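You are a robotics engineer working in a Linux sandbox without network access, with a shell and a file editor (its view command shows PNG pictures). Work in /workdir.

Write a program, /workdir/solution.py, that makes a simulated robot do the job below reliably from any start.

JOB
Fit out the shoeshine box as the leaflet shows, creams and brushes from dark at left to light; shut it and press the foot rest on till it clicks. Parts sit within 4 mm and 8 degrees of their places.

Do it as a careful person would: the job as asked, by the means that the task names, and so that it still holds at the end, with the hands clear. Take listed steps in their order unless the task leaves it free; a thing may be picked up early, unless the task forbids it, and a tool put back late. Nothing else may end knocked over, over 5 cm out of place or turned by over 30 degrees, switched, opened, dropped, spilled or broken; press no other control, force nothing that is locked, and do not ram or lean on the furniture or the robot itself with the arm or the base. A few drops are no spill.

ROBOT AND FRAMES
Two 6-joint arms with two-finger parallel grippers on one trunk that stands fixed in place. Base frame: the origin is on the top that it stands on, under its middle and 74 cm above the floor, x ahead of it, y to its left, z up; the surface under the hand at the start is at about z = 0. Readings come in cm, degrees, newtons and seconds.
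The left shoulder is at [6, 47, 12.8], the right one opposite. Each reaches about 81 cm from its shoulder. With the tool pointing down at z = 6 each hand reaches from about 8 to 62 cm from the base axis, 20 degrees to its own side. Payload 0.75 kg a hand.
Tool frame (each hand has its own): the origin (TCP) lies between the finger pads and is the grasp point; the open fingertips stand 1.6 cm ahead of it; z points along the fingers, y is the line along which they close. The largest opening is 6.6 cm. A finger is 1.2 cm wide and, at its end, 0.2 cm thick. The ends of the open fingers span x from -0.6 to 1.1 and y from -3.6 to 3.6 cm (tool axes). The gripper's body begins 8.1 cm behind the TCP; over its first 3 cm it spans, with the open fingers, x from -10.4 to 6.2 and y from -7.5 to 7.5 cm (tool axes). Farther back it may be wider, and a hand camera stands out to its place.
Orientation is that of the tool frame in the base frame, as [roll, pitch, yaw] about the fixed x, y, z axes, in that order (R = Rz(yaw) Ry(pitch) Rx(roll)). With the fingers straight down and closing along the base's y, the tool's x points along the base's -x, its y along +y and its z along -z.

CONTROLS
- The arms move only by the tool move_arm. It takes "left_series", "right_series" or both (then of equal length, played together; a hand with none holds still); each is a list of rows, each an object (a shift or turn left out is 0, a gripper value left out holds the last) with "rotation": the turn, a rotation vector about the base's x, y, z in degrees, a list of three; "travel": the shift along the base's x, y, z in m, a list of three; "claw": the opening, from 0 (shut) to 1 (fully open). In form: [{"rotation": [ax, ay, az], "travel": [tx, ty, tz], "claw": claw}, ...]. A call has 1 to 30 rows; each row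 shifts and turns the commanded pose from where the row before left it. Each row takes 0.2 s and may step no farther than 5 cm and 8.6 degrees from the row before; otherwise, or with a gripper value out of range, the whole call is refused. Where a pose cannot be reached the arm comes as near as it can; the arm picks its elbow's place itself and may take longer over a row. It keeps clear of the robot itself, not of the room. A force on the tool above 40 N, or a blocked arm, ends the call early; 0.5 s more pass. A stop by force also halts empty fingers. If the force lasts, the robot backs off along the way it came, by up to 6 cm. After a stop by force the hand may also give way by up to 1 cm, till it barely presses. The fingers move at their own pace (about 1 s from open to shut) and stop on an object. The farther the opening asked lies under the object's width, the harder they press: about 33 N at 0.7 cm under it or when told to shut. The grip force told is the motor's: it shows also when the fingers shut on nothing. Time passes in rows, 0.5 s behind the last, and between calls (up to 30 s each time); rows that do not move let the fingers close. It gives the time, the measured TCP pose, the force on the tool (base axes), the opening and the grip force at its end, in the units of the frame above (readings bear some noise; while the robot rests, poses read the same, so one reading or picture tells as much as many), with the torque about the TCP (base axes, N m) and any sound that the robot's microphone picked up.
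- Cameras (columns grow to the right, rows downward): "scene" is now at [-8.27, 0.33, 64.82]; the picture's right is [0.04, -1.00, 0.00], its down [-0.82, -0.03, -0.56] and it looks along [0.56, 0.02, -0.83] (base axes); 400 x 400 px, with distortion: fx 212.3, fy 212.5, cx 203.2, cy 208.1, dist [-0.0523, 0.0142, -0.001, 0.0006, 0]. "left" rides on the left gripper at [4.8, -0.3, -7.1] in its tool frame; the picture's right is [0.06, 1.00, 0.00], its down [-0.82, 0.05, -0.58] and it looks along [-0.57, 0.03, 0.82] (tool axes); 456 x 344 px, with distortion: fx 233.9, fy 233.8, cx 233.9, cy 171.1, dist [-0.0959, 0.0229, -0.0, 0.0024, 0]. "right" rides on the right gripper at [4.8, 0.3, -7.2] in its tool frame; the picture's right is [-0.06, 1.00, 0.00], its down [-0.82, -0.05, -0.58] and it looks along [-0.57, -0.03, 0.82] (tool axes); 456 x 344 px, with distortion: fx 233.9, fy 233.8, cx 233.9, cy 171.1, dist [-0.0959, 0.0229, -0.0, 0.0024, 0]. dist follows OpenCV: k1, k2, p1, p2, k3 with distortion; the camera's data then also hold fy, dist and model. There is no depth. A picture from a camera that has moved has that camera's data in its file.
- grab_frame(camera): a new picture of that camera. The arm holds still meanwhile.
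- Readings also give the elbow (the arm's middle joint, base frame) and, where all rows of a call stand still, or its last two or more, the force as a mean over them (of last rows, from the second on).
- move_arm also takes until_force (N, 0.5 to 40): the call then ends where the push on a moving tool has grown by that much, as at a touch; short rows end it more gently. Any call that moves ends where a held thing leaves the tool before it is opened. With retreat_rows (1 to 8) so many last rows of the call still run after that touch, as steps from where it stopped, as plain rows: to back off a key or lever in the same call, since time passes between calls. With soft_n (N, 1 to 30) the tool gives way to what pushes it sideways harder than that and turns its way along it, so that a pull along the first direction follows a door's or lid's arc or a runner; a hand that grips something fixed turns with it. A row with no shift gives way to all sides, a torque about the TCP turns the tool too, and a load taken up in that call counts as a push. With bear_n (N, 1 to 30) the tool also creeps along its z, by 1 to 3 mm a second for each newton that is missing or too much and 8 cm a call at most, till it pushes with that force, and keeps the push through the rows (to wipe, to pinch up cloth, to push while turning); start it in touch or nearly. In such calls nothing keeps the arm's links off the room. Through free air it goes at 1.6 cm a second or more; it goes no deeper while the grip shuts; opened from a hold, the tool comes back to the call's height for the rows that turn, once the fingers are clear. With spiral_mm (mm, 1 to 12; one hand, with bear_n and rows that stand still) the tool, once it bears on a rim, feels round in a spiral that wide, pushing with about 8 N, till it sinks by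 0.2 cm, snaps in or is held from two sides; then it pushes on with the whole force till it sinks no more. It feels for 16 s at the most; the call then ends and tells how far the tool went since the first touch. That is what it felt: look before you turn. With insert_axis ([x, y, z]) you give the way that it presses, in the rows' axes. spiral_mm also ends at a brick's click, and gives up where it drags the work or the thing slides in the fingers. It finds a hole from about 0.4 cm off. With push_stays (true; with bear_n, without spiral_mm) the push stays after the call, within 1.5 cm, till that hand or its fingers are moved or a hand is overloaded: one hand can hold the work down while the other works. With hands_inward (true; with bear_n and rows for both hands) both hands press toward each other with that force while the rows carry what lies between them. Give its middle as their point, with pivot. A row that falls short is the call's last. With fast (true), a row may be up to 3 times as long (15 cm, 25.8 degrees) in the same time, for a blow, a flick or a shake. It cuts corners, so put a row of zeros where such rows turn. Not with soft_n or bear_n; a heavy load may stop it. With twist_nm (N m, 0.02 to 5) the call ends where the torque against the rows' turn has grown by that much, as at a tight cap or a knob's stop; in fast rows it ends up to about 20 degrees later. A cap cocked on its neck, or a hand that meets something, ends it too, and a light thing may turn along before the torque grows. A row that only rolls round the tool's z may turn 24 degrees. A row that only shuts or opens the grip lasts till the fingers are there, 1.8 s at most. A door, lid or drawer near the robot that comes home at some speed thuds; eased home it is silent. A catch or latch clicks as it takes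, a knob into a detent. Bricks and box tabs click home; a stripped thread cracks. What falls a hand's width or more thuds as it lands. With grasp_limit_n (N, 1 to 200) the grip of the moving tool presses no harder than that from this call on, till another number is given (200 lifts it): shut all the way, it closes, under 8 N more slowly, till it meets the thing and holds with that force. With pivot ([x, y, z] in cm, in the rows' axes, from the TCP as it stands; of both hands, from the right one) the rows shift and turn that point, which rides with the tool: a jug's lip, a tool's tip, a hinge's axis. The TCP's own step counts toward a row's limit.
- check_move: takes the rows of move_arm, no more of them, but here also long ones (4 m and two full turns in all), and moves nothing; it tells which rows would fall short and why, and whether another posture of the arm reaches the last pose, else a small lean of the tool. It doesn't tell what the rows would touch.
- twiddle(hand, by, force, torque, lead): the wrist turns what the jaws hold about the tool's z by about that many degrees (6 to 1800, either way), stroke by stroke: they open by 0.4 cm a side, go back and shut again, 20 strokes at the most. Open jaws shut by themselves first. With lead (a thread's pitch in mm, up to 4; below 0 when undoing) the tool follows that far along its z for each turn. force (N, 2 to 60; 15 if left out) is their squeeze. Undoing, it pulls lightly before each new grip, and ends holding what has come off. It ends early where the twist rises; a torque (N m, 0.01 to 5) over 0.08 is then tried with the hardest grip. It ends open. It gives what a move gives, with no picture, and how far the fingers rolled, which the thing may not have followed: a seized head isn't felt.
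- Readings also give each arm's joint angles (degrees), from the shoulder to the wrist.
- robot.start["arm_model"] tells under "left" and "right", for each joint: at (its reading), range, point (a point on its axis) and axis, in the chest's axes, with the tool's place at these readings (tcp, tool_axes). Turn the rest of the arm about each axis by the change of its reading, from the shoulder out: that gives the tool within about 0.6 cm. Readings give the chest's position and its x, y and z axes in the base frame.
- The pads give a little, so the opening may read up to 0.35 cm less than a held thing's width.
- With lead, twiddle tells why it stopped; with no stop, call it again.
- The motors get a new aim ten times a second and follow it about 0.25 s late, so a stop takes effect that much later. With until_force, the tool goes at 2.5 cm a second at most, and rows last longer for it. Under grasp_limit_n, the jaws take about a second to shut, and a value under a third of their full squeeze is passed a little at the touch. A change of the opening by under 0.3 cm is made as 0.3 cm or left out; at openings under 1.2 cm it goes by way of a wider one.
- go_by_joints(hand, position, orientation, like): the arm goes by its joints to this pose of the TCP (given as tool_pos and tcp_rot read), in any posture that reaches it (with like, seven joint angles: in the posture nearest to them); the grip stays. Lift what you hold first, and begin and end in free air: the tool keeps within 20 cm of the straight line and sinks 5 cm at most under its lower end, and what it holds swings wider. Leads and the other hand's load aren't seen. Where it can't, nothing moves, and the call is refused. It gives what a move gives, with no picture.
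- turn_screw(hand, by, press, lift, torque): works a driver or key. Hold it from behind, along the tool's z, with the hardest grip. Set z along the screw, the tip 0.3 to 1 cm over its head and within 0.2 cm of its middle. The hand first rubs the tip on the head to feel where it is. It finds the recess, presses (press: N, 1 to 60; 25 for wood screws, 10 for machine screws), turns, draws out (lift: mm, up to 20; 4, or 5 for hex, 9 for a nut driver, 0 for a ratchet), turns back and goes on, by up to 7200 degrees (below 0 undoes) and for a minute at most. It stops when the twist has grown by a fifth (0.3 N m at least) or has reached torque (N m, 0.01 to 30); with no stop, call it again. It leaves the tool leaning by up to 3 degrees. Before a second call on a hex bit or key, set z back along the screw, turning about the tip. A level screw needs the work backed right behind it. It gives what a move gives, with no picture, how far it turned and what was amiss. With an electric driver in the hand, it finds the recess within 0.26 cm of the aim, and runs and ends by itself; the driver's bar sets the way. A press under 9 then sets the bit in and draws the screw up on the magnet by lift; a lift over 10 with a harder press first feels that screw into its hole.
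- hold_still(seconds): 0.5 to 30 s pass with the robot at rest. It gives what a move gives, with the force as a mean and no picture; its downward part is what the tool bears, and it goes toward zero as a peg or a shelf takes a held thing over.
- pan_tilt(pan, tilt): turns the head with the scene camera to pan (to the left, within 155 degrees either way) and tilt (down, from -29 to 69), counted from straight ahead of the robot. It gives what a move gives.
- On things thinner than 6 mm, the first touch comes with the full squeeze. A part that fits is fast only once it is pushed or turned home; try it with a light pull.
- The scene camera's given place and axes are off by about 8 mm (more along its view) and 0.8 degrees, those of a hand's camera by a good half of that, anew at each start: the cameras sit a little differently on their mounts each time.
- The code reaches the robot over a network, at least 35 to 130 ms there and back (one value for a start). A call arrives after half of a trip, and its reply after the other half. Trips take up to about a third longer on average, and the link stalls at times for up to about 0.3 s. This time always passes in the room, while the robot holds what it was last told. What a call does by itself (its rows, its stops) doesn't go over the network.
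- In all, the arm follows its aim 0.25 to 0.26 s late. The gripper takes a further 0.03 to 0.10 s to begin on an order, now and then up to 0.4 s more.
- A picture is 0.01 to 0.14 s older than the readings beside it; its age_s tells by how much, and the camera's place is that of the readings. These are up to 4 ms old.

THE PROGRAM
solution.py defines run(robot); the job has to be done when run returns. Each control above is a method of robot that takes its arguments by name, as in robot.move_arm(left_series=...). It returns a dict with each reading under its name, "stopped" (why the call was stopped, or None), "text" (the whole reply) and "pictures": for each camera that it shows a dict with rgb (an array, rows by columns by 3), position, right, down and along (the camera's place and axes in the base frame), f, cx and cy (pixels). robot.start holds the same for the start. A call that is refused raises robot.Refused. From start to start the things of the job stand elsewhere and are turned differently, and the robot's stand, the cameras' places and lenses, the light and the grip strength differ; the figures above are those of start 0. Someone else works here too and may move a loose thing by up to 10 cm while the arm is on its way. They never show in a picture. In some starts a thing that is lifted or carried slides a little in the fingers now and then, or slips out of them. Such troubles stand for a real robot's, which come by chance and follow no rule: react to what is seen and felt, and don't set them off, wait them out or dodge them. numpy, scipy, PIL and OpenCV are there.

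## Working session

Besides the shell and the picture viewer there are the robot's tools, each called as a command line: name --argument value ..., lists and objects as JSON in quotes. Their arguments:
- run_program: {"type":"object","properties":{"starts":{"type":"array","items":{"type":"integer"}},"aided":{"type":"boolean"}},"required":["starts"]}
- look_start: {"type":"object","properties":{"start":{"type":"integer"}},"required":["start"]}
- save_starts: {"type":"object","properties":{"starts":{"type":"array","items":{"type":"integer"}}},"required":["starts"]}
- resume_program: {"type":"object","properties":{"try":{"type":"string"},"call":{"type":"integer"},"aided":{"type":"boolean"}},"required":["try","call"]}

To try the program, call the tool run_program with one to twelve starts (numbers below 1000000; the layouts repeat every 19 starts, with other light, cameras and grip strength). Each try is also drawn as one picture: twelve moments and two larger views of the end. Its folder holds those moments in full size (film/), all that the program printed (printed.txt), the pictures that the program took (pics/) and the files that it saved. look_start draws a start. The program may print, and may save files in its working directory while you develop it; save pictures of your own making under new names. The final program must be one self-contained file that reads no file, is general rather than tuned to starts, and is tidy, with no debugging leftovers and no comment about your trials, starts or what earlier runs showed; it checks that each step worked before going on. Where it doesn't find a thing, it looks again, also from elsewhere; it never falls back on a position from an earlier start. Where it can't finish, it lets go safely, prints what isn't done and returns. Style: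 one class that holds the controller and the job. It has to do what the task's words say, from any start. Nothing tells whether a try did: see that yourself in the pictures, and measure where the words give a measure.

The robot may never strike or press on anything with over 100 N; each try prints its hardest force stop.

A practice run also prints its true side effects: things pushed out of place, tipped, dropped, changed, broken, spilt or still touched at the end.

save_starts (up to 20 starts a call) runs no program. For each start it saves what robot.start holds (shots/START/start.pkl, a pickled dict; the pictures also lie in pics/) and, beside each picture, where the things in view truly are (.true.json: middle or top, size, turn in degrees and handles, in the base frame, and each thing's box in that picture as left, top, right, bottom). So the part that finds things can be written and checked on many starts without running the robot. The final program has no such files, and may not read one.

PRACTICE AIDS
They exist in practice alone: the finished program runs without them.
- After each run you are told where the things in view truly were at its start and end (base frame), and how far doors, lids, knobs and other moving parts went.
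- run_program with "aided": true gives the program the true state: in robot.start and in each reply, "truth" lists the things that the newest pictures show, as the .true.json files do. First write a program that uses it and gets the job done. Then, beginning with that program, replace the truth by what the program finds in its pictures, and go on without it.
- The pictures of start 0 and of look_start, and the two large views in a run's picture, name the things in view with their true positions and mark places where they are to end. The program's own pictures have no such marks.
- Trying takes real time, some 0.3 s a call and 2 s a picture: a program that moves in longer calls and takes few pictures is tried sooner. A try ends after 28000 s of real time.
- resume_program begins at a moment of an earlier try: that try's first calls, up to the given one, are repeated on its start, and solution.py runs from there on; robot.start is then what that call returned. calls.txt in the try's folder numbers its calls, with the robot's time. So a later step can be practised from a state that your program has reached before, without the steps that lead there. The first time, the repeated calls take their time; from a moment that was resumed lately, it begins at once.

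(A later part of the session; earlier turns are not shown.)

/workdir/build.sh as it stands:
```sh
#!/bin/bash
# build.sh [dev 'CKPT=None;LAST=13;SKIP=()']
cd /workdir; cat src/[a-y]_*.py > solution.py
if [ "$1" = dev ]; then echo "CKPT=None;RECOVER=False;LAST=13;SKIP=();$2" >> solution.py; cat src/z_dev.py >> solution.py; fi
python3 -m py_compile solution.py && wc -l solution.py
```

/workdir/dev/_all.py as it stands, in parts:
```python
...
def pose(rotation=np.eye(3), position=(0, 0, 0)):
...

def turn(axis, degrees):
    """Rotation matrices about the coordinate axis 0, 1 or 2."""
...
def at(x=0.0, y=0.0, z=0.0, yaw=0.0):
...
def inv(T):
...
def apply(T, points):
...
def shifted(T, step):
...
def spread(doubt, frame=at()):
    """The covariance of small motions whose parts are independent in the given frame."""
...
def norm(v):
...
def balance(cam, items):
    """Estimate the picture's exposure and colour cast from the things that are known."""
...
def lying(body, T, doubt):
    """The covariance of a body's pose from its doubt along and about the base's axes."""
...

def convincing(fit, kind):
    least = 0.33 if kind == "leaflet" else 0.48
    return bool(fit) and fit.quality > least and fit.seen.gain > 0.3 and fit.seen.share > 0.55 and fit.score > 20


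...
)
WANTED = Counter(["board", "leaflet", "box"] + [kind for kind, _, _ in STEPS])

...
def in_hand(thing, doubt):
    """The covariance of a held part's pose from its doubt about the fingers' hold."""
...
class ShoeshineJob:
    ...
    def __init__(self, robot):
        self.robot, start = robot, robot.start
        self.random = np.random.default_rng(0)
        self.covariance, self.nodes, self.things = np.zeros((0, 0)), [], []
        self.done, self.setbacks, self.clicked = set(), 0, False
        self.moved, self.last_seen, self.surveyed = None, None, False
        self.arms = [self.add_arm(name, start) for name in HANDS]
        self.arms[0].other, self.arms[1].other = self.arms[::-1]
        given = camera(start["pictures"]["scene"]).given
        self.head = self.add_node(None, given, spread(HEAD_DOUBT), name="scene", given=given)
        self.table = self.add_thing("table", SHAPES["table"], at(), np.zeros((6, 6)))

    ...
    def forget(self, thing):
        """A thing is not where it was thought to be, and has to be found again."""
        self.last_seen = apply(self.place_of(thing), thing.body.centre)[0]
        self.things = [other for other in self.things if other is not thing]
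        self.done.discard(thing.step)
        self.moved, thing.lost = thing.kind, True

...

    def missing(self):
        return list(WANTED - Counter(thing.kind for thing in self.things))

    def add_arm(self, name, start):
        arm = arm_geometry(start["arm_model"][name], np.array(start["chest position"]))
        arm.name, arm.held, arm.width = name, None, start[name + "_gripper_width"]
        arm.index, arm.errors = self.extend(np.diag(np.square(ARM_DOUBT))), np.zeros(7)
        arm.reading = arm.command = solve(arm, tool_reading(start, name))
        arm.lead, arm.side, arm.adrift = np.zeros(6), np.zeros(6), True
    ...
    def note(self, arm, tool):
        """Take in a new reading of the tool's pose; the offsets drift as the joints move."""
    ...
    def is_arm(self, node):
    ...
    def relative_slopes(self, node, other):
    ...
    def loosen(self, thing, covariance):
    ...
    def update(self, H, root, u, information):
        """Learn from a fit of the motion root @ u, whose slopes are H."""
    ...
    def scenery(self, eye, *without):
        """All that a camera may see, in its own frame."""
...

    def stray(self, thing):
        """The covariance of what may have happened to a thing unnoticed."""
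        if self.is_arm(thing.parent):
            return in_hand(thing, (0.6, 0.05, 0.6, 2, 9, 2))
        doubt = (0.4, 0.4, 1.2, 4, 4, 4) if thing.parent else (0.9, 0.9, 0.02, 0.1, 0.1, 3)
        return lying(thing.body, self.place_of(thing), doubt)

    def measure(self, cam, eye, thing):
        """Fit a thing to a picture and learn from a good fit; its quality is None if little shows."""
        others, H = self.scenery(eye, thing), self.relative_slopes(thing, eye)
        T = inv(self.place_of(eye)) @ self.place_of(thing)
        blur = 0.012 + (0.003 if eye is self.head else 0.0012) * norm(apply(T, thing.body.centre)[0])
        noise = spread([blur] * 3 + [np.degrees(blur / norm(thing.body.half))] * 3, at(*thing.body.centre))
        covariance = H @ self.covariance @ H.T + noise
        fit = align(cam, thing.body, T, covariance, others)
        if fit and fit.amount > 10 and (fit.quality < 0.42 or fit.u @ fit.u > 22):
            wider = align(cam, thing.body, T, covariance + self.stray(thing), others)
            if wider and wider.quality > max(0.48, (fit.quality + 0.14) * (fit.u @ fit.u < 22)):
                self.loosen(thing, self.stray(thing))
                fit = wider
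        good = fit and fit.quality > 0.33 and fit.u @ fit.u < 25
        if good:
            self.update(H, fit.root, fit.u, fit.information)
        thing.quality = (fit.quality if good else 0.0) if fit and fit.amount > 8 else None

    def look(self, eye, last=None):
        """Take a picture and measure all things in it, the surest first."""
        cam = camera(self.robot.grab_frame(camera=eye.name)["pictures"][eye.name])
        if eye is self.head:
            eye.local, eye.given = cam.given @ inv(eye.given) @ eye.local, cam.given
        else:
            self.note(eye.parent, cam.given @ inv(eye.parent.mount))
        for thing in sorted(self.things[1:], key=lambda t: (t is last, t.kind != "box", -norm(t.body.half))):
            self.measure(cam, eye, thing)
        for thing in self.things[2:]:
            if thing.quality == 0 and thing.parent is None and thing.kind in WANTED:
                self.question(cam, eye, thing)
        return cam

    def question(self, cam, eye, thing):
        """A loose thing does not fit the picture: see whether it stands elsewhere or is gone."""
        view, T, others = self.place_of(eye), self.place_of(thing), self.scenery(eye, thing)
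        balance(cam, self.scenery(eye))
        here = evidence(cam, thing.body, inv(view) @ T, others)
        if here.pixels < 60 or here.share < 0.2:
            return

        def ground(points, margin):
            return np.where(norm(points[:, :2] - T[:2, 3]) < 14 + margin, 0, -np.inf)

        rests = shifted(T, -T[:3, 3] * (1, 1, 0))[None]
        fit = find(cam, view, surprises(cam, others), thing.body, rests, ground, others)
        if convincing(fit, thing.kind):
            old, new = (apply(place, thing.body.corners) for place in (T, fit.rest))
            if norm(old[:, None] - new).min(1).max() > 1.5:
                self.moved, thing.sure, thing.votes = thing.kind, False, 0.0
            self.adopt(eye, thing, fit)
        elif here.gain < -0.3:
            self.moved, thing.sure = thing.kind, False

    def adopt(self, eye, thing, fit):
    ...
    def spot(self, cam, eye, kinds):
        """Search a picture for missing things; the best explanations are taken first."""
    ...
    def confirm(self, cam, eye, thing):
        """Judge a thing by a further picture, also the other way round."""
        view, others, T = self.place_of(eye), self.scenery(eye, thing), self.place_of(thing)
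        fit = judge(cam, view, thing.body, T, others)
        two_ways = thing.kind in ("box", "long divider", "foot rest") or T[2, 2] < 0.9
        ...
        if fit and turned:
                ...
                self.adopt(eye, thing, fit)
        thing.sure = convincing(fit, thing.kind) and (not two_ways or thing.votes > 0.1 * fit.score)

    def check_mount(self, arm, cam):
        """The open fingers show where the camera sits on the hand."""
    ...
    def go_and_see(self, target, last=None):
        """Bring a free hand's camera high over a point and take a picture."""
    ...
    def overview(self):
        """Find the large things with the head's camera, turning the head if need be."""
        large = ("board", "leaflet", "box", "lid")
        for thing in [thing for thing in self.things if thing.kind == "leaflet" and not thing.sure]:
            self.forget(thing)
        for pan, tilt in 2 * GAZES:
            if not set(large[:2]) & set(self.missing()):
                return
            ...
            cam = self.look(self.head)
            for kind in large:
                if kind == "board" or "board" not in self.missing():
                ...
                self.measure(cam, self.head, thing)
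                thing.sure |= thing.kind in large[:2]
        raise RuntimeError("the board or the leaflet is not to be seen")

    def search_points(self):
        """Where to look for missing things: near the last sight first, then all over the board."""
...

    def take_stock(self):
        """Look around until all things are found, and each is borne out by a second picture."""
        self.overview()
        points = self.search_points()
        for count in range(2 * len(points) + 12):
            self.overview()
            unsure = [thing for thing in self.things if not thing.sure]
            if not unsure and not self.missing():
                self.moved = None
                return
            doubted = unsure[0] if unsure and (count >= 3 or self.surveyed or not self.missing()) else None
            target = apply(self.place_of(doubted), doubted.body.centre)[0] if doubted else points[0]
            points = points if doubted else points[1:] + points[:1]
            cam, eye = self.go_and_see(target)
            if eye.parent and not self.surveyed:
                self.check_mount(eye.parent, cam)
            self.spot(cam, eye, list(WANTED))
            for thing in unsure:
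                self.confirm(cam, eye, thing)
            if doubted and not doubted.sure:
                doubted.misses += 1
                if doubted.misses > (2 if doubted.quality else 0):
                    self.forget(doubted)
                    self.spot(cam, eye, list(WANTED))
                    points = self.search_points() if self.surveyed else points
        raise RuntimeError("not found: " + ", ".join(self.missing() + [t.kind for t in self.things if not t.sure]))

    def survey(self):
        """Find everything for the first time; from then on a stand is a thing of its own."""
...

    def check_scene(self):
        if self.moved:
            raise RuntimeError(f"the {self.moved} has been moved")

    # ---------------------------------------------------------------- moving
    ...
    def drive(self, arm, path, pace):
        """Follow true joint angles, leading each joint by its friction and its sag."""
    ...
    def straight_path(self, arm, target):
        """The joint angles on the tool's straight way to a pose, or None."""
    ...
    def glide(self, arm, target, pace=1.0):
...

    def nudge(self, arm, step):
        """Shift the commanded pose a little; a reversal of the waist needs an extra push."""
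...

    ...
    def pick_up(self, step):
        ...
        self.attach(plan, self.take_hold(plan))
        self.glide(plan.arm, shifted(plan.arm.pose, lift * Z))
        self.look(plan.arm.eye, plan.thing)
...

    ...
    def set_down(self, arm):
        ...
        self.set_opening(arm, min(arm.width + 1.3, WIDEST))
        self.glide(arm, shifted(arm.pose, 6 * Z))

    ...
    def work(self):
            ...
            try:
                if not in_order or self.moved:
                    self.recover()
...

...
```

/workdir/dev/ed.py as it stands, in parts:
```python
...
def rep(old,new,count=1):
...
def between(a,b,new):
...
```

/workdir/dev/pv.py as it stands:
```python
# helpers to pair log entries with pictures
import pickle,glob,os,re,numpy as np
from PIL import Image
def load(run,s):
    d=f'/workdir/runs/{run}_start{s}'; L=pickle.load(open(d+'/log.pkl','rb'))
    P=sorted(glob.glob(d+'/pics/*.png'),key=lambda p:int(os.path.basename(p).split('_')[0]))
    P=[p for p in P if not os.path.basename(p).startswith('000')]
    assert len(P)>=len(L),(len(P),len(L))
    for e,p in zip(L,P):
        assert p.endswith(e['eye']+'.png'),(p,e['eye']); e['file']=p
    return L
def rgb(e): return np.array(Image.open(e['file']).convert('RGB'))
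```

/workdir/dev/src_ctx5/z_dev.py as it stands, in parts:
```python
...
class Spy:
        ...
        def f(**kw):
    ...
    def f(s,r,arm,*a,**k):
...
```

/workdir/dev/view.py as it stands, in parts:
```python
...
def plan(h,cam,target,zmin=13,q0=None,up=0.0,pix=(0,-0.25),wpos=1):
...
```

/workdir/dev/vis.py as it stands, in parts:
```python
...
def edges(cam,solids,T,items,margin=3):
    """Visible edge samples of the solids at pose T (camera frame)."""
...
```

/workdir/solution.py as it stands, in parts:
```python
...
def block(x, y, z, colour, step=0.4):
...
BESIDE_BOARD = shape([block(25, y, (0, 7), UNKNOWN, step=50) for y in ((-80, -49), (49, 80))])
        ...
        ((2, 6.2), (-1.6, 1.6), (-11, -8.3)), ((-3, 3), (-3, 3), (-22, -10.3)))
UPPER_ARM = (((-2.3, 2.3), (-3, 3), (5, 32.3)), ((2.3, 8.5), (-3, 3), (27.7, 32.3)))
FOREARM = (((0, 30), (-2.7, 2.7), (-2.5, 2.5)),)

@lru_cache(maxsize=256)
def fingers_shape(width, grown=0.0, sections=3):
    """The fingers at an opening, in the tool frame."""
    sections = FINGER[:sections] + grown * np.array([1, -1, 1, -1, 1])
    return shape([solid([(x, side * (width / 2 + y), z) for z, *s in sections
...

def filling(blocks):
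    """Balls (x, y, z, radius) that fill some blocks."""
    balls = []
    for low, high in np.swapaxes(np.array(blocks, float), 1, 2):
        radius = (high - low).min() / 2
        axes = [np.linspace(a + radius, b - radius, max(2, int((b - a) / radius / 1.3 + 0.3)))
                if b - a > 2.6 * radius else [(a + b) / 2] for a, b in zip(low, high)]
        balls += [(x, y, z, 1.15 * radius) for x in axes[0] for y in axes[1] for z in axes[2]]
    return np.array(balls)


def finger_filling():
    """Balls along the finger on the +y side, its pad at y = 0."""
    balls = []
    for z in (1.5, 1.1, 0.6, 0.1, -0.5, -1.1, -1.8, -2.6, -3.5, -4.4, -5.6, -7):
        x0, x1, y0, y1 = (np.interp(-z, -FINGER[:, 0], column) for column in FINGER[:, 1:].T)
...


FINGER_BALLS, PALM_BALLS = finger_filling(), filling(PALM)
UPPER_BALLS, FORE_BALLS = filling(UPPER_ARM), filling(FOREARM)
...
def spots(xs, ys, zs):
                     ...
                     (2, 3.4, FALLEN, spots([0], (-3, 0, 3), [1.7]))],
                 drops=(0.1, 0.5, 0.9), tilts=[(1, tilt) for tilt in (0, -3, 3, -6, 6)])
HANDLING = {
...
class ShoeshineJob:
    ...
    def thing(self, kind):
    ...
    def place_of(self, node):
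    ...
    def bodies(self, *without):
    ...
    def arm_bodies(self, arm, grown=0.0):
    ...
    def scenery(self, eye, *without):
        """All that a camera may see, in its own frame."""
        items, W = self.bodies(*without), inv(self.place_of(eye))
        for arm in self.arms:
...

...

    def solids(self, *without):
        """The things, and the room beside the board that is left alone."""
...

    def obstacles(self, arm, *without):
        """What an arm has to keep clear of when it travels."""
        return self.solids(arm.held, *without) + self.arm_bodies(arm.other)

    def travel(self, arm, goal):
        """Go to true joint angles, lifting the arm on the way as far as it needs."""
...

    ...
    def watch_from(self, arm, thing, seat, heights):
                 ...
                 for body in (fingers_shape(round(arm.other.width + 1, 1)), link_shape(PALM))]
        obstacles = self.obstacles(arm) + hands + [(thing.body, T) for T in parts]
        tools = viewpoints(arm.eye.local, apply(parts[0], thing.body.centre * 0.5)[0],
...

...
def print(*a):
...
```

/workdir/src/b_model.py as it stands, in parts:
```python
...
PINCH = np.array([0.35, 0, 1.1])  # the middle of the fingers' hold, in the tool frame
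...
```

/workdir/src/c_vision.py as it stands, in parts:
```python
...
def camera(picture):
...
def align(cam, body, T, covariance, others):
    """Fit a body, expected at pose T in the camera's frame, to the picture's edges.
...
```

```bash
cd /workdir; cat dev/rp.py dev/dry.py dev/ed.py dev/sh.py; grep -h "^STEP\|^END" runs/017_start1[16]/dev.txt | head -40
```

```text
exec(open('/workdir/dev/lib.py').read())
from pv import load,rgb
ALL={**SHAPES,**{'+'+k:v for k,v in STANDS.items()}}
def unname(n): return STANDS[n[1:]] if n[0]=='+' else shape(SHAPES[n[1:]].solids+STANDS[n[1:]].solids) if n[0]=='*' else SHAPES[n]
def restore(run,s,n):
    job=ShoeshineJob.__new__(ShoeshineJob); job.__dict__=pickle.load(open(f'/workdir/runs/{run}_start{s}/ckpt{n}.pkl','rb'))
    for t in job.nodes:
        if hasattr(t,'body'): t.body=unname(t.body)
    return job
def moves(run,s): return pickle.load(open(f'/workdir/runs/{run}_start{s}/moves.pkl','rb'))
def entry(run,s,n,_c={}):
    if (run,s) not in _c: _c[run,s]=load(run,s)
    return min(_c[run,s],key=lambda e:abs(e['n']-n))
def entry_cam(e): return camera({**e['pic'],'rgb':rgb(e)})
def entry_items(e,without=()):
    W=inv(e['C']); items=[(unname(b),T) for i,(k,b,T,f) in enumerate(e['things']) if i not in without]
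    for n,(q,w,P,F,U,*_) in zip(HANDS,e['arms']):
        g=.06 if n==e['eye'] else .25
        b=[(fingers_shape(round(w,1),g),P),(link_shape(PALM,3*g),P),(link_shape(FOREARM,6*g),F),(link_shape(UPPER_ARM,6*g),U)]
        items+=b[:1] if n==e['eye'] else b
    return [(b,W@T) for b,T in items]
def overlay(e,kinds,box=None,sc=2,gamma=1.0):
    cam=entry_cam(e); pts=[]
    for i,(k,b,T,q) in enumerate(e['things']):
        if k in kinds: pts.append((trace(cam,unname(b),inv(e['C'])@T,entry_items(e,[i])).pixel,(0,255,0)))
    im=(255*(rgb(e)/255.)**gamma).astype(np.uint8)
    return crop(im,*(box or (0,0,im.shape[1],im.shape[0])),sc,0,pts)
NAMES={'black brush':'black shine brush','cream brush':'cream shine brush','black cream':'black shoe cream','brown cream':'brown shoe cream','white cream':'white shoe cream','long divider':'long divider','lid':'shoeshine lid','foot rest':'foot rest','shoe horn':'shoe horn','dauber':'round dauber','short divider':'short divider'}
def true_boxes(L):
    """true box pose per entry (carried on from the last sight)"""
    B=at(47,-.5,.9); out=[]
    for e in L:
        T={t['name']:t for t in e['truth'] or []}
        if 'shoeshine box' in T: t=T['shoeshine box']; B=at(*t['centre'][:2],.9,t['yaw']-90)@at(0,-.3)
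        elif 'long divider' in T and abs(T['long divider']['centre'][2]-3.7)<.05: t=T['long divider']; B=at(*t['centre'][:2],.9,t['yaw']-90)
        out.append(B)
    return out
def est(e,kind): return [(i,T,q) for i,(k,b,T,q) in enumerate(e['things']) if k==kind]
import sys,pickle,json,os,types,numpy as np
os.makedirs('/tmp/dry',exist_ok=True); os.chdir('/tmp/dry')
exec(compile(open('/workdir/solution.py').read(),'/workdir/solution.py','exec'))
class Fake:
    Refused=ValueError
    def __init__(s,n):
        s.start=pickle.load(open(f'/workdir/shots/{n}/start.pkl','rb')); s.start['truth']=json.load(open(f'/workdir/shots/{n}/pics/000_scene.true.json'))['things']
        s.T={h:tool_reading(s.start,h) for h in HANDS}; s.w={h:6.61 for h in HANDS}; s.t=0
    def move_arm(s,**k):
        for h in HANDS:
            for r in k.get(h+'_series',[]):
                s.t+=.2; s.T[h]=pose(motion(np.r_[0,0,0,r.get('rotation',[0,0,0])])[:3,:3]@s.T[h][:3,:3],s.T[h][:3,3]+100*np.array(r.get('travel',[0,0,0])))
                if 'claw' in r: s.w[h]=r['claw']*6.61 or WID[0]
        s.t+=.5; o=dict(stopped=None,text='',clock=round(s.t))
        for h in HANDS: o.update({h+'_tcp_rot':Rotation.from_matrix(s.T[h][:3,:3]).as_euler('xyz',degrees=True),h+'_tool_pos':s.T[h][:3,3],h+'_gripper_width':s.w[h],h+'_wrist_force':[0,0,0]})
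        return o
WID=[0]; PLAY=PLAY*0+1e-6
wrap('take_hold',before=lambda s,arm,th,g,w,t: WID.__setitem__(0,w))
J.look=lambda s,*a: None; J.check_mount=lambda s,*a: None
OUT=sys.stdout
def P(*a):
    if not a[0].startswith(('  ','mount',' holds')): print(*a)
LAST=13; J.now_hook=lambda s,st: False; J.feel_in=lambda s,*a: True
class NoClose:
    def __getattr__(s,k): return (lambda: None) if k=='close' else getattr(sys.stdout,k)
OUT=NoClose()
for n in sys.argv[1:]: print('START',n); run(Fake(int(n)))
import glob
def rep(old,new,count=1):
    hits=[f for f in sorted(glob.glob('/workdir/src/*.py')) if old in open(f).read()]
    assert len(hits)==1,(hits,old[:80])
    s=open(hits[0]).read(); assert count==0 or s.count(old)==count,(s.count(old),old[:80])
    open(hits[0],'w').write(s.replace(old,new))
def between(a,b,new):
    hits=[f for f in sorted(glob.glob('/workdir/src/*.py')) if a in open(f).read()]
    assert len(hits)==1,(hits,a[:80])
    s=open(hits[0]).read(); assert s.count(a)==1,a; i=s.index(a); j=s.index(b,i+1) if b else len(s)
    open(hits[0],'w').write(s[:i]+new+s[j:])
import sys,re
# sh.py RUN START STEP [looks]
L=open(f'/workdir/runs/{sys.argv[1]}_start{sys.argv[2]}/dev.txt').read().split('STEP ')
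for st in sys.argv[3].split(','):
  for b in [b for b in L if b.split(' ')[0]==st]:
    on=len(sys.argv)>5
    for l in b.split('\n'):
        on|=l.startswith(' put')
        if not on or l.startswith(('  File','    ~','    r=','    self','Traceback','    job','    ^')): continue
        if l.startswith('  look'):
            if len(sys.argv)<5: continue
            l=re.sub(r'box q(\S+) n\S+ u\S+ \| [a-z ]+? q',r'b\1 q',l)
        l=re.sub(r'\s+',' ',l).replace('[ ','[').replace(' ]',']').replace(', ',' ')
        l=re.sub(r'(?<![0-9])0\.(?=[0-9])','.',l); print(l[:int(110 if '!!' not in l else 420)])
STEP 0 long divider call 28 clock 62.2 cpu 16
STEP 1 short divider call 78 clock 150.9 cpu 24
STEP 2 short divider call 159 clock 291.0 cpu 39
STEP 3 short divider call 199 clock 369.7 cpu 49
STEP 4 black cream call 253 clock 480.0 cpu 54
STEP 5 brown cream call 326 clock 615.3 cpu 65
STEP 6 white cream call 353 clock 656.8 cpu 70
STEP 7 black brush call 380 clock 696.0 cpu 76
STEP 7 black brush call 492 clock 892.6 cpu 93
STEP 7 black brush call 493 clock 892.6 cpu 95
STEP 7 black brush call 494 clock 892.6 cpu 96
STEP 7 black brush call 495 clock 892.6 cpu 97
STEP 7 black brush call 496 clock 892.6 cpu 98
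STEP 7 black brush call 497 clock 892.6 cpu 99
STEP 7 black brush call 498 clock 892.6 cpu 101
STEP 7 black brush call 499 clock 892.6 cpu 102
END 499 892.6 103
STEP 0 long divider call 32 clock 75.6 cpu 15
STEP 1 short divider call 97 clock 168.4 cpu 23
STEP 2 short divider call 172 clock 310.5 cpu 40
STEP 3 short divider call 208 clock 380.4 cpu 44
STEP 3 short divider call 293 clock 504.1 cpu 52
END 1211 2571.8 260
```

```bash
cd /workdir; cp -r src dev/src_ctx6; cat > /tmp/e1.py <<'EOF'
import sys; sys.path.insert(0,'/workdir/dev')
from ed import *
# 1 arm model
between('UPPER_ARM = ','\n\n\n@lru_cache(maxsize=256)','''UPPER_ARM = (((-2.3, 2.3), (-3, 3), (5, 32.3)), ((1, 8.2), (-5, 5), (27.7, 32.3)))
FOREARM = (((0, 30), (-2.7, 2.7), (-2.5, 2.5)), ((-1.5, 7), (-5.2, 5.2), (-1.6, 1.6)))''')
between('def filling(blocks):','def finger_filling','''def filling(blocks):
    """Balls (x, y, z, radius) that fill some blocks, with small ones along their edges."""
    balls = []
    for sides in blocks:
        low, high = np.array(sides, float).T
        radius = (high - low).min() / 2
        axes = [np.linspace(a + radius, b - radius, max(2, int((b - a) / radius / 1.3 + 0.3)))
                if b - a > 2.6 * radius else [(a + b) / 2] for a, b in zip(low, high)]
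        balls += [(*centre, 1.1 * radius) for centre in spots(*axes)]
        core = block(*np.add(sides, (0.6, -0.6)), ROBOT, step=3)
        balls += [(*centre, 0.8) for centre in core.samples[:, 0]]
    return np.array(balls)


''')
# 2 keep-out only for the watcher
between('    def solids(self, *without):','    def travel(self','''    def obstacles(self, arm, *without):
        """What an arm has to keep clear of when it travels."""
        return self.bodies(arm.held, *without) + self.arm_bodies(arm.other)

''')
rep('self.solids(','self.bodies(',0)
rep('obstacles = self.obstacles(arm) + hands + [(thing.body, T) for T in parts]',
    'obstacles = (self.obstacles(arm) + hands + [(thing.body, T) for T in parts]\n                     + [(BESIDE_BOARD, self.place_of(self.thing("board")))])')
rep('tilts=[(1, tilt) for tilt in (0, -3, 3, -6, 6)]','tilts=[(1, tilt) for tilt in (0, -3, 3, -6, 6, -9, 9)]')
EOF
python3 /tmp/e1.py; cat dev/lib.py; cat dev/t4.py; ./build.sh; python3 - <<'EOF'
exec(open('/workdir/solution.py').read())
print(len(PALM_BALLS),len(UPPER_BALLS),len(FORE_BALLS))
EOF
```

```text
import sys,pickle,json,time,glob,os
_src=''.join(open(f).read() for f in sorted(glob.glob('/workdir/src/[a-y]_*.py')))
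open('/workdir/dev/_all.py','w').write(_src)
exec(compile(_src,'/workdir/dev/_all.py','exec'))
from zoom import crop
from mont import mont
np.set_printoptions(precision=2,suppress=True,linewidth=220)
def start(s): return pickle.load(open(f'/workdir/shots/{s}/start.pkl','rb'))
def truth(s): return json.load(open(f'/workdir/shots/{s}/pics/000_scene.true.json'))['things']
LAYOUT=[('table',0,0,0,0),('board',50.5,3.85,0,0),('box',47,-.5,.9,0),('lid',50.5,-29.8,.9,90),('long divider',63,-1,.9,0),('short divider',39,21,.9,90),('short divider',39,26,.9,90),('short divider',39,31,.9,90),('black cream',49,30.5,.9,0),('brown cream',49,38.5,.9,0),('white cream',49,22.5,.9,0),('black brush',63.2,37.5,.9,0),('cream brush',56,37.5,.9,0),('dauber',56.5,21,.9,0),('dauber',56.5,27,.9,0),('shoe horn',39,39,.9,0),('foot rest',63.3,23.1,.9,0)]
def leaflet(s):
    t=[t for t in truth(s) if 'leaflet' in t['name']][0]; return at(*t['centre'][:2],0,t['yaw']-90)
def layout(s): return [(k,at(*v)) for k,*v in LAYOUT]+[('leaflet',leaflet(s))]
def draw(rgb,fits,box=None,sc=1):
    pts=[]
    for f in fits:
        if f is not None: e=f.edges; pts+=[(e.pixel[e.found>0.4],(0,255,0)),(e.pixel[e.found<=0.4],(255,0,255))]
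    return crop(rgb,*(box or (0,0,rgb.shape[1],rgb.shape[0])),sc,0,pts)
exec(open('rp.py').read())
job=restore('017',11,380); th=job.thing('black brush'); step=7
tb=grasps(th.kind); every=all_grasps(th.kind)
def d(T): 
    p=apply(T,PINCH)[0]; return 'pinch y%.1f z%.1f lean %4.0f cam %+.0f'%(p[1],p[2],np.degrees(np.arctan2(T[1,2],-T[2,2])),np.sign(T[1,0]*-T[2,2]+T[2,0]*T[1,2]))
for arm in job.arms:
    c,w=job.placing(arm,th,step,tb.poses,tb.widths); print(arm.name,np.isfinite(c).sum())
    for k in np.argsort(c)[:16]:
        if np.isfinite(c[k]): print('  place',d(w[k]@tb.poses[k]),'%.2f'%c[k],twist(w[k])[[2,4,5]])
T=job.place_of(th); print(twist(T))
c,tools=picking_cost(job.arms[0],T@tb.poses,tb.widths,job.solids(th),3.2)
print(np.isfinite(c).sum())
for k in np.argsort(c)[:30]: print('  pick',d(at(*-T[:3,3])@T@tb.poses[k]),'%.2f'%c[k],solve(job.arms[0],tools[k]).round())
print('----')
pc,_=picking_cost(job.arms[0],T@every.poses,every.widths,job.solids(th),3.2)
pl,w=job.placing(job.arms[1],th,step,tb.poses,tb.widths)
out=[]
for k in np.nonzero(np.isfinite(pl))[0]:
    row=sharing_cost(tb.poses[k],4,every.poses,every.widths)+pc+pl[k]
    out+=[(row[j],j,k) for j in np.nonzero(np.isfinite(row))[0]]
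print(len(out))
for c_,j,k in sorted(out)[:10]: print('%.2f'%c_,d(every.poses[j]),'->',d(tb.poses[k]))
print([d(at(*-T[:3,3])@T@every.poses[j])+' %.1f'%pc[j] for j in np.nonzero(np.isfinite(pc))[0] if apply(every.poses[j],PINCH)[0][1]<-3 and j<len(tb.poses)])
print(len(tb.poses))
1996 solution.py
122 96 101
```

```bash
cd /workdir; cat > /tmp/e2.py <<'EOF'
import sys; sys.path.insert(0,'/workdir/dev')
from ed import *
between('    def stray(self, thing):','    def question(self','''    def stray(self, thing):
        """The covariance of what may have happened to a thing unnoticed."""
        if self.is_arm(thing.parent):
            return in_hand(thing, (0.6, 0.05, 0.6, 2, 9, 2))
        doubt = (0.4, 0.4, 1.0, 4, 4, 4) if thing.parent else (0.9, 0.9, 0.02, 0.1, 0.1, 3)
        return lying(thing.body, self.place_of(thing), doubt)

    def mishaps(self, thing):
        """Poses far from the expected one: a held part may have swung, a seated one may have stuck."""
        if self.is_arm(thing.parent):
            return at(*PINCH) @ pose(turn(1, np.array([-20, 20, -40, 40]))) @ at(*-PINCH) @ thing.local
        return shifted(thing.local, np.outer((2, 4), Z)) if thing.parent else []

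    def fit_to(self, cam, eye, thing, others, extra=0):
        """Fit a thing to a picture within its doubt; a fit far beyond that has no merit."""
        H, T = self.relative_slopes(thing, eye), inv(self.place_of(eye)) @ self.place_of(thing)
        blur = 0.012 + (0.003 if eye is self.head else 0.0012) * norm(apply(T, thing.body.centre)[0])
        noise = spread([blur] * 3 + [np.degrees(blur / norm(thing.body.half))] * 3, at(*thing.body.centre))
        fit = align(cam, thing.body, T, H @ self.covariance @ H.T + noise + extra, others)
        if fit:
            fit.slopes, fit.start, fit.leap = H, thing.local, fit.u @ fit.u
            fit.merit = fit.quality * (fit.leap < 25)
        return fit

    def measure(self, cam, eye, thing, keen=False):
        """Learn from a thing's fit, searching more widely if it is poor; its quality is None if little shows."""
        others, start = self.scenery(eye, thing), thing.local
        fit = self.fit_to(cam, eye, thing, others)
        merit, held = fit.merit if fit else 0.0, self.is_arm(thing.parent)
        own = held and eye.parent is thing.parent
        poor = bool(fit) and fit.amount > 10 and merit < (0.33 if own else 0.42)
        if poor or keen and held and not own:
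            bar, wider = max(0.55 if own else 0.48, merit + 0.1), []
            for thing.local in (start, *(self.mishaps(thing) if keen and merit < 0.42 else ())):
                wider.append(self.fit_to(cam, eye, thing, others, self.stray(thing)))
            wider = [f for f in wider if f and f.amount > 10 and f.merit - 0.01 * f.leap * bool(merit) > bar]
            thing.local = start
            if wider:
                fit = max(wider, key=lambda f: f.merit - 0.01 * f.leap)
                thing.local, merit = fit.start, fit.merit
                self.loosen(thing, self.stray(thing))
        if merit > 0.33:
            self.update(fit.slopes, fit.root, fit.u, fit.information)
        thing.quality = merit * (merit > 0.33) if fit and fit.amount > 8 else None

    def look(self, eye, last=None):
        """Take a picture and measure all things in it, the surest first and the one that matters last."""
        cam = camera(self.robot.grab_frame(camera=eye.name)["pictures"][eye.name])
        if eye is self.head:
            eye.local, eye.given = cam.given @ inv(eye.given) @ eye.local, cam.given
        else:
            self.note(eye.parent, cam.given @ inv(eye.parent.mount))
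        for thing in sorted(self.things[1:], key=lambda t: (t is last, t.kind != "box", -norm(t.body.half))):
            self.measure(cam, eye, thing, thing is last)
        loose = [thing for thing in self.things[2:] if thing.parent is None and thing.kind in WANTED]
        balance(cam, self.scenery(eye))
        for thing in loose:
            if thing.quality == 0:
                self.question(cam, eye, thing)
            elif thing.quality and not thing.sure:
                self.confirm(cam, eye, thing)
        return cam

''')
rep('''        balance(cam, self.scenery(eye))
        here = evidence''','''        here = evidence''')
rep('''                self.moved, thing.sure, thing.votes = thing.kind, False, 0.0
''','''                self.moved.add(thing.kind)
                thing.sure, thing.votes = False, 0.0
''')
rep('''            self.moved, thing.sure = thing.kind, False
''','''            thing.sure = False
''')
rep('self.moved, thing.lost = thing.kind, True','thing.lost = True')
rep('self.moved, self.last_seen, self.surveyed = None, None, False','self.moved, self.last_seen, self.surveyed = set(), None, False')
rep('''        thing.sure = convincing(fit, thing.kind) and (not two_ways or thing.votes > 0.1 * fit.score)''',
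    '''        thing.sure = convincing(fit, thing.kind, 0.6) and (not two_ways or thing.votes > 0.1 * fit.score)''')
between('def convincing(fit, kind):',None,'''def convincing(fit, kind, strictness=1.0):
    least = 0.33 if kind == "leaflet" else 0.3 + 0.1 * strictness
    return (bool(fit) and fit.quality > least and fit.seen.gain > 0.3 and fit.seen.share > 0.55
            and fit.score > 20 * strictness)
''')
rep('''    def missing(self):
        return list(WANTED - Counter(thing.kind for thing in self.things))
''','''    def missing(self):
        return list(WANTED - Counter(thing.kind for thing in self.things))

    def in_doubt(self):
        """The kinds of things that are missing, unsure or moved; with a part in hand, only the large ones."""
        kinds = {*self.missing(), *(thing.kind for thing in self.things if not thing.sure), *self.moved}
        return sorted(kinds & set(LARGE if any(arm.held for arm in self.arms) else WANTED))
''')
rep('''        large = ("board", "leaflet", "box", "lid")
''','')
rep('set(large[:2])','set(LARGE[:2])'); rep('for kind in large:','for kind in LARGE:'); rep('thing.kind in large[:2]','thing.kind in LARGE[:2]')
rep('''WANTED = Counter(''','''LARGE = ("board", "leaflet", "box", "lid")
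WANTED = Counter(''')
between('    def take_stock(self):','    def survey(self):','''    def take_stock(self):
        """Look around until all things are found, and each is borne out by a second picture."""
        self.overview()
        points = self.search_points()
        for count in range(2 * len(points) + 12):
            self.overview()
            self.moved.clear()
            if not self.in_doubt():
                return
            unsure = [thing for thing in self.things if not thing.sure and thing.kind in self.in_doubt()]
            doubted = unsure[0] if unsure and (count >= 3 or self.surveyed or not self.missing()) else None
            target = apply(self.place_of(doubted), doubted.body.centre)[0] if doubted else points[0]
            points = points if doubted else points[1:] + points[:1]
            cam, eye = self.go_and_see(target, doubted)
            if eye.parent and not self.surveyed:
                self.check_mount(eye.parent, cam)
            self.spot(cam, eye, list(WANTED))
            if doubted and not doubted.sure:
                doubted.misses += 1
                if doubted.misses > (2 if doubted.quality else 0):
                    self.forget(doubted)
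                    self.spot(cam, eye, list(WANTED))
                    points = self.search_points() if self.surveyed else points
        raise RuntimeError("not found: " + ", ".join(self.in_doubt()))

''')
between('    def check_scene(self):',None,'''    def check_scene(self):
        if self.in_doubt():
            raise RuntimeError("not where it was: " + ", ".join(self.in_doubt()))
''')
rep('if not in_order or self.moved:','if not in_order or self.in_doubt():')
# ---- moving
rep('''    def nudge(self, arm, step):''','''    def lift(self, arm, height):
        """Raise a hand straight up, as far as the arm can."""
        for share in (1, 0.8, 0.6, 0.4, 0.2):
            path = self.straight_path(arm, shifted(arm.pose, share * height * Z))
            if path is not None:
                return self.drive(arm, path, 1.0)

    def nudge(self, arm, step):''')
rep('self.glide(plan.arm, shifted(plan.arm.pose, lift * Z))','self.lift(plan.arm, lift)')
rep('self.glide(arm, shifted(arm.pose, 6 * Z))','self.lift(arm, 6)')
EOF
python3 /tmp/e2.py; grep -n "self.moved" src/*.py
```

```text
src/f_job.py:52:        self.moved, self.last_seen, self.surveyed = set(), None, False
src/f_job.py:98:        kinds = {*self.missing(), *(thing.kind for thing in self.things if not thing.sure), *self.moved}
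src/f_job.py:265:                self.moved.add(thing.kind)
src/f_job.py:384:            self.moved.clear()
```

```bash
cd /workdir; python3 dev/sh.py 017 16 2 l | head -60; echo; python3 dev/sh.py 017 16 3 l | head -75
```

```text
 put left [0. 0. .1 0. 0. 0.] p[43.4 4.2 4.9] z[.19 0. -.98] cam[-1. -0. -.2] [-52. 44. 57. 9. 72. -56.]
 look 188 right box .63 | q .69 [-.11 .32 8.78 .56 -.34 .11] bad: []
 look 189 left box .60 | q .00 [-.22 .27 8.79 .5 -.49 .11] bad: ['short divider']
 glide 190 [.06 .07 5.04 .35 -.85 -.17] F [5.5 -6.3 .4] .49
 look 191 right box .61 | q .66 [.08 .08 5.05 .78 -1.26 -.12] bad: []
 look 192 left box .50 | q .46 [.04 .06 5.05 .85 -.77 .22] bad: ['dauber']
 glide 193 [-.01 .04 5.2 .18 .19 -.02] F [4.4 -6.7 .9] .49
 nudge 194 [-.06 .01 5.06 .07 .28 -.05] F [4.3 -5.7 .2] .49
 wiggle 195 [.12 0. 4.06 -.04 .38 .14] F [1.3 -.5 -1.2] .49
 look 196 right box .59 | q .57 [.13 .01 4.08 .49 .01 .11] bad: []
 look 197 left box .49 | q .51 [.09 -.05 4.09 .41 .11 .29] bad: []
 wiggle 198 [.03 .03 3.19 .35 .23 .18] F [-2.5 3.1 -1.5] .49
 look 199 right box .59 | q .47 [.05 .01 3.17 .43 .11 .02] bad: []
 look 200 left box .48 | q .62 [.03 -.02 3.18 -.2 .18 .15] bad: []
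 wiggle 201 [.08 0. 2.04 .09 -.17 -.01] F [-2.4 3.8 -1.5] .49
 wiggle 202 [-.03 -.12 1.37 -.33 .21 .05] F [-.3 1.1 -.5] .49
 wiggle 203 [-.01 .07 .54 -.32 .12 .01] F [.6 -.5 .1] .49
 wiggle 204 [-0. .06 .09 -.21 .02 -.19] F [-.7 .5 .0] .49
 felt True h .10 box [47.18 .23 .91]
 look 207 right box .58 | q .70 [.04 .02 .06 -.12 -1.11 .03] bad: []
 look 208 left box .61 | q .69 [.05 .03 .05 -.23 -1.05 -.11] bad: ['lid']
 sits True .15 [.05 .03 .05 -.23 -1.05 -.11]


 put left [0. 0. .1 0. 0. 180.] p[52. .3 5.6] z[.64 .01 -.77] cam[-.8 -0. -.6] [-55. 54. 44. 36. 62. -67.]
 !! 222 move_arm None the left upper arm leant on something up to 10 N [[-5.2 7.4 -1.4] [.4 1.0 -.6]]
 look 224 right box .58 | q .70 [.36 -.54 8.05 1.21 .03 -178.99] bad: []
 look 225 left box .64 | q .76 [.28 -.56 8.08 1.24 -.16 -179.07] bad: ['board']
 glide 226 [.23 -.42 6.59 .25 1.71 179.79] F [3.5 -4.5 3.4] .49
 look 227 right box .58 | q .68 [.22 -.43 6.62 .2 1.66 179.62] bad: []
 look 228 left box .60 | q .78 [.19 -.47 6.64 .23 1.77 179.65] bad: []
 glide 229 [.07 -.37 6.52 -1.21 -2.2 -179.72] F [-5.6 7.6 12.8] .49
 nudge 230 [-.09 .17 5.35 -.74 -1.11 -179.35] F [-6.0 6.0 13.6] .56
 wiggle 231 [-.22 .47 4.5 1.48 .87 179.97] F [-8.0 6.5 15.2] .49
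 wiggle 232 [-.38 .33 4.41 2.36 1.55 179.3] F [-9.0 6.7 16.2] .49
 wiggle 233 [-.51 .26 4.37 2.47 1.74 179.55] F [-8.8 5.0 16.0] .49
 look 234 right box .56 | q .00 [-.38 .36 4.38 2.47 1.73 179.69] bad: ['short divider']
 look 235 left box .58 | q .54 [-.43 -.2 4.06 -1.48 -2.35 -179.51] bad: []
 wiggle 236 [-.43 -.18 3.98 2.55 2.8 179.51] F [-7.1 5.2 13.4] .49
 look 237 right box .54 | q .00 [-.39 -.18 3.98 2.55 2.8 179.58] bad: ['short divider']
 look 238 left box .59 | q .54 [-.46 -.25 3.98 2.58 3.49 179.6] bad: []
 wiggle 239 [-.37 -.23 3.94 3.5 4.42 179.56] F [.0 -.1 12.9] .49
 look 240 right box .54 | q .00 [-.39 -.23 3.94 3.5 4.41 179.58] bad: ['short divider']
 look 241 left box .59 | q .55 [-.42 -.28 3.96 3.35 4.46 179.53] bad: []
 wiggle 242 [-.09 -.23 3.92 3.52 4.42 179.9] F [2.6 -2.9 13.5] .49
 look 243 right box .54 | q .00 [-.12 -.22 3.92 3.52 4.41 179.82] bad: ['short divider']
 look 244 left box .58 | q .54 [-.16 -.31 3.91 -4.19 -5.02 -179.55] bad: []
 nudge 245 [.2 -.01 3.59 -2.8 -3.47 -179.48] F [1.6 -1.1 6.2] .49
 felt False h 3.73 box [47.22 .17 .76]
 glide 246 [.05 .61 4.03 -1.18 -3.18 179.9] F [-4.6 7.1 -.8] .49
 look 247 right box .56 | q .00 [.02 .61 4.03 -1.18 -3.18 179.86] bad: ['short divider']
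 look 248 left box .60 | q .63 [.01 .55 4. -1.45 -2.13 179.76] bad: []
 glide 249 [-.43 -.08 5.89 -.98 -.82 -179.95] F [-3.3 5.1 -1.6] .49
 nudge 250 [-.35 -.05 4.27 .22 .63 179.91] F [6.6 -8.2 .8] .49
 wiggle 251 [-.27 -.1 3.93 1.38 1.53 179.59] F [2.4 -2.7 1.1] .49
 look 252 right box .53 | q .00 [-.24 -.11 3.93 1.38 1.52 179.62] bad: ['short divider']
 look 253 left box .59 | q .52 [-.25 -.18 3.96 1.21 2.14 179.68] bad: []
 wiggle 254 [.14 -.06 3.8 -1.32 -1.41 -179.4] F [-4.0 6.6 -.7] .49
 look 255 right box .55 | q .00 [.16 -.06 3.8 -1.31 -1.41 -179.28] bad: ['short divider']
 look 256 left box .58 | q .59 [.09 -.05 3.83 -1.43 -1.07 -179.35] bad: []
 wiggle 257 [-.07 .07 3.57 .69 1.73 179.44] F [2.0 -1.7 2.4] .49
 look 258 right box .54 | q .00 [-.06 .08 3.57 .69 1.73 179.45] bad: ['short divider']
 look 259 left box .55 | q .52 [-.1 -.07 3.53 1.2 4.68 179.56] bad: []
 wiggle 260 [-.11 -.07 3.48 1.68 4.92 179.49] F [-2.2 1.0 3.7] .49
 look 261 right box .55 | q .00 [-.12 -.07 3.48 1.68 4.92 179.47] bad: ['short divider']
 look 262 left box .53 | q .60 [-.18 -.18 3.46 2.41 6.43 179.05] bad: []
 wiggle 263 [.03 -.14 3.45 -2.6 -6.24 -179.37] F [-.9 3.5 .4] .49
 look 264 right box .54 | q .00 [.03 -.13 3.45 -2.59 -6.24 -179.32] bad: ['short divider']
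 look 265 left box .59 | q .64 [.02 -.21 3.43 -2.34 -7.59 -178.93] bad: []
 wiggle 266 [-.02 -.19 3.37 2.34 7.98 179.44] F [3.2 -5.0 5.6] .49
 look 267 right box .55 | q .00 [-.01 -.19 3.37 2.33 7.99 179.51] bad: ['short divider']
 look 268 left box .57 | q .63 [-.03 -.24 3.38 2.47 8.32 179.74] bad: []
 nudge 269 [.18 -.05 3.84 -1.66 -7.45 -179.81] F [-3.8 5.6 -1.1] .49
 felt False h 4.14 box [47.2 .16 .76]
 glide 270 [-.26 .33 5.22 -.76 .12 179.84] F [-4.4 7.1 -1.4] .49
 look 271 right box .57 | q .00 [-.27 .34 5.22 -.76 .12 179.78] bad: ['short divider']
 look 272 left box .61 | q .54 [-.27 .31 5.18 -.83 1.36 179.97] bad: []
 !! 273 move_arm None the left upper arm leant on something up to 4 N [[1.6 -2.1 .2] [.2 .1 -.1]]
 glide 273 [-.05 .06 4.55 -.59 -.97 179.65] F [1.6 -2.1 .2] .49
 nudge 274 [.06 .16 4.02 -1.23 -1.62 179.79] F [5.2 -6.7 .2] .49
 wiggle 275 [.03 .18 3.63 .7 1.22 -179.77] F [-1.6 3.4 -1.2] .49
 look 276 right box .55 | q .00 [.02 .17 3.63 .7 1.22 -179.74] bad: ['short divider']
 look 277 left box .59 | q .57 [-0. .14 3.64 .56 1.17 -179.74] bad: []
 wiggle 278 [-.1 -.02 3.76 .14 -.45 179.9] F [3.6 -4.6 2.1] .49
 look 279 right box .54 | q .00 [-.13 -.03 3.76 .14 -.45 179.84] bad: ['short divider']
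 look 280 left box .59 | q .55 [-.18 -.09 3.72 .27 .49 179.94] bad: []
 wiggle 281 [-.06 -.08 3.71 -.07 -.85 -179.94] F [4.1 -5.0 1.5] .49
 look 282 right box .53 | q .00 [-.06 -.08 3.71 -.07 -.85 -179.97] bad: ['short divider']
 look 283 left box .60 | q .60 [-.08 -.09 3.68 -0. .87 179.99] bad: []
 wiggle 284 [.02 .15 3.18 -.55 .42 179.6] F [6.4 -8.0 2.1] .49
 look 285 right box .55 | q .00 [.02 .16 3.18 -.55 .42 179.61] bad: ['short divider']
 look 286 left box .59 | q .57 [-.02 .08 3.16 -.29 1.27 179.58] bad: []
 nudge 287 [.04 .11 4.47 -.31 -1.5 -179.97] F [-4.0 4.5 -2.0] .49
 felt True h 4.53 box [47.21 .15 .77]
## Setback: the left arm cannot move straight there
 at glide < let_go < deliver < do_step < work
RECOVER 288
 adopt 291 scene leaflet [19.4 -.4 0. -.1 -.2 -.9] q.41 g3.8 sh1.00 sc61
 look 291 scene box .66 | None None bad: []
```

```bash
cd /workdir; for s in 11 12 13 14 15 16; do echo "== $s"; grep -E "^STEP|felt|sits" runs/017_start$s/dev.txt | head -28 | sed -e 's/  */ /g' | awk '/STEP/{printf "\n%s %s: ",$2,$3} /felt/{printf "%s(%s) ",$2,$4} /sits/{printf "sits=%s/%s ",$2,$3}'; echo; done
```

```text
== 11

0 long: True(0.56) sits=True/0.22 
1 short: True(0.17) sits=True/0.22 
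2 short: True(0.88) sits=True/0.22 
3 short: True(1.76) sits=True/0.24 
4 black: sits=True/0.39 
5 brown: sits=True/0.62 
6 white: sits=True/0.80 
7 black: sits=False/3.86 
7 black: 
7 black: 
7 black: 
7 black: 
7 black: 
7 black: 
7 black: 
7 black: 
== 12

0 long: True(0.52) sits=True/0.20 
1 short: True(0.25) sits=True/0.26 
2 short: True(0.28) sits=True/0.34 
3 short: True(2.02) sits=True/0.29 
4 black: sits=True/0.53 
5 brown: sits=True/0.22 
6 white: sits=True/0.31 
7 black: 
7 black: 
7 black: 
7 black: 
7 black: 
7 black: 
7 black: 
7 black: 
7 black: 
== 13

0 long: False(5.10) False(4.55) False(5.15) False(4.48) 
0 long: True(0.23) sits=True/0.24 
1 short: True(0.65) sits=True/0.22 
2 short: True(0.93) sits=True/0.17 
3 short: True(1.75) sits=True/0.28 
4 black: sits=True/0.29 
5 brown: sits=True/0.14 
6 white: sits=True/0.40 
7 black: sits=False/2.29 
7 black: 
7 black: 
7 black: 
== 14

0 long: True(0.19) sits=True/0.26 
1 short: False(4.00) False(3.81) False(6.64) False(4.75) 
1 short: True(0.19) sits=True/0.35 
2 short: True(0.36) sits=True/0.21 
3 short: 
3 short: True(0.40) sits=True/0.15 
4 black: sits=True/0.19 
5 brown: sits=True/0.22 
6 white: sits=True/0.29 
7 black: 
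7 black: 
7 black: sits=False/2.92 
== 15

0 long: True(0.41) sits=True/0.25 
1 short: True(1.12) 
1 short: sits=True/0.49 
2 short: 
== 16

0 long: True(3.28) sits=True/0.20 
1 short: True(0.23) sits=True/0.21 
2 short: True(0.10) sits=True/0.15 
3 short: False(3.73) False(4.14) True(4.53) 
3 short: sits=sits_well/< 
```

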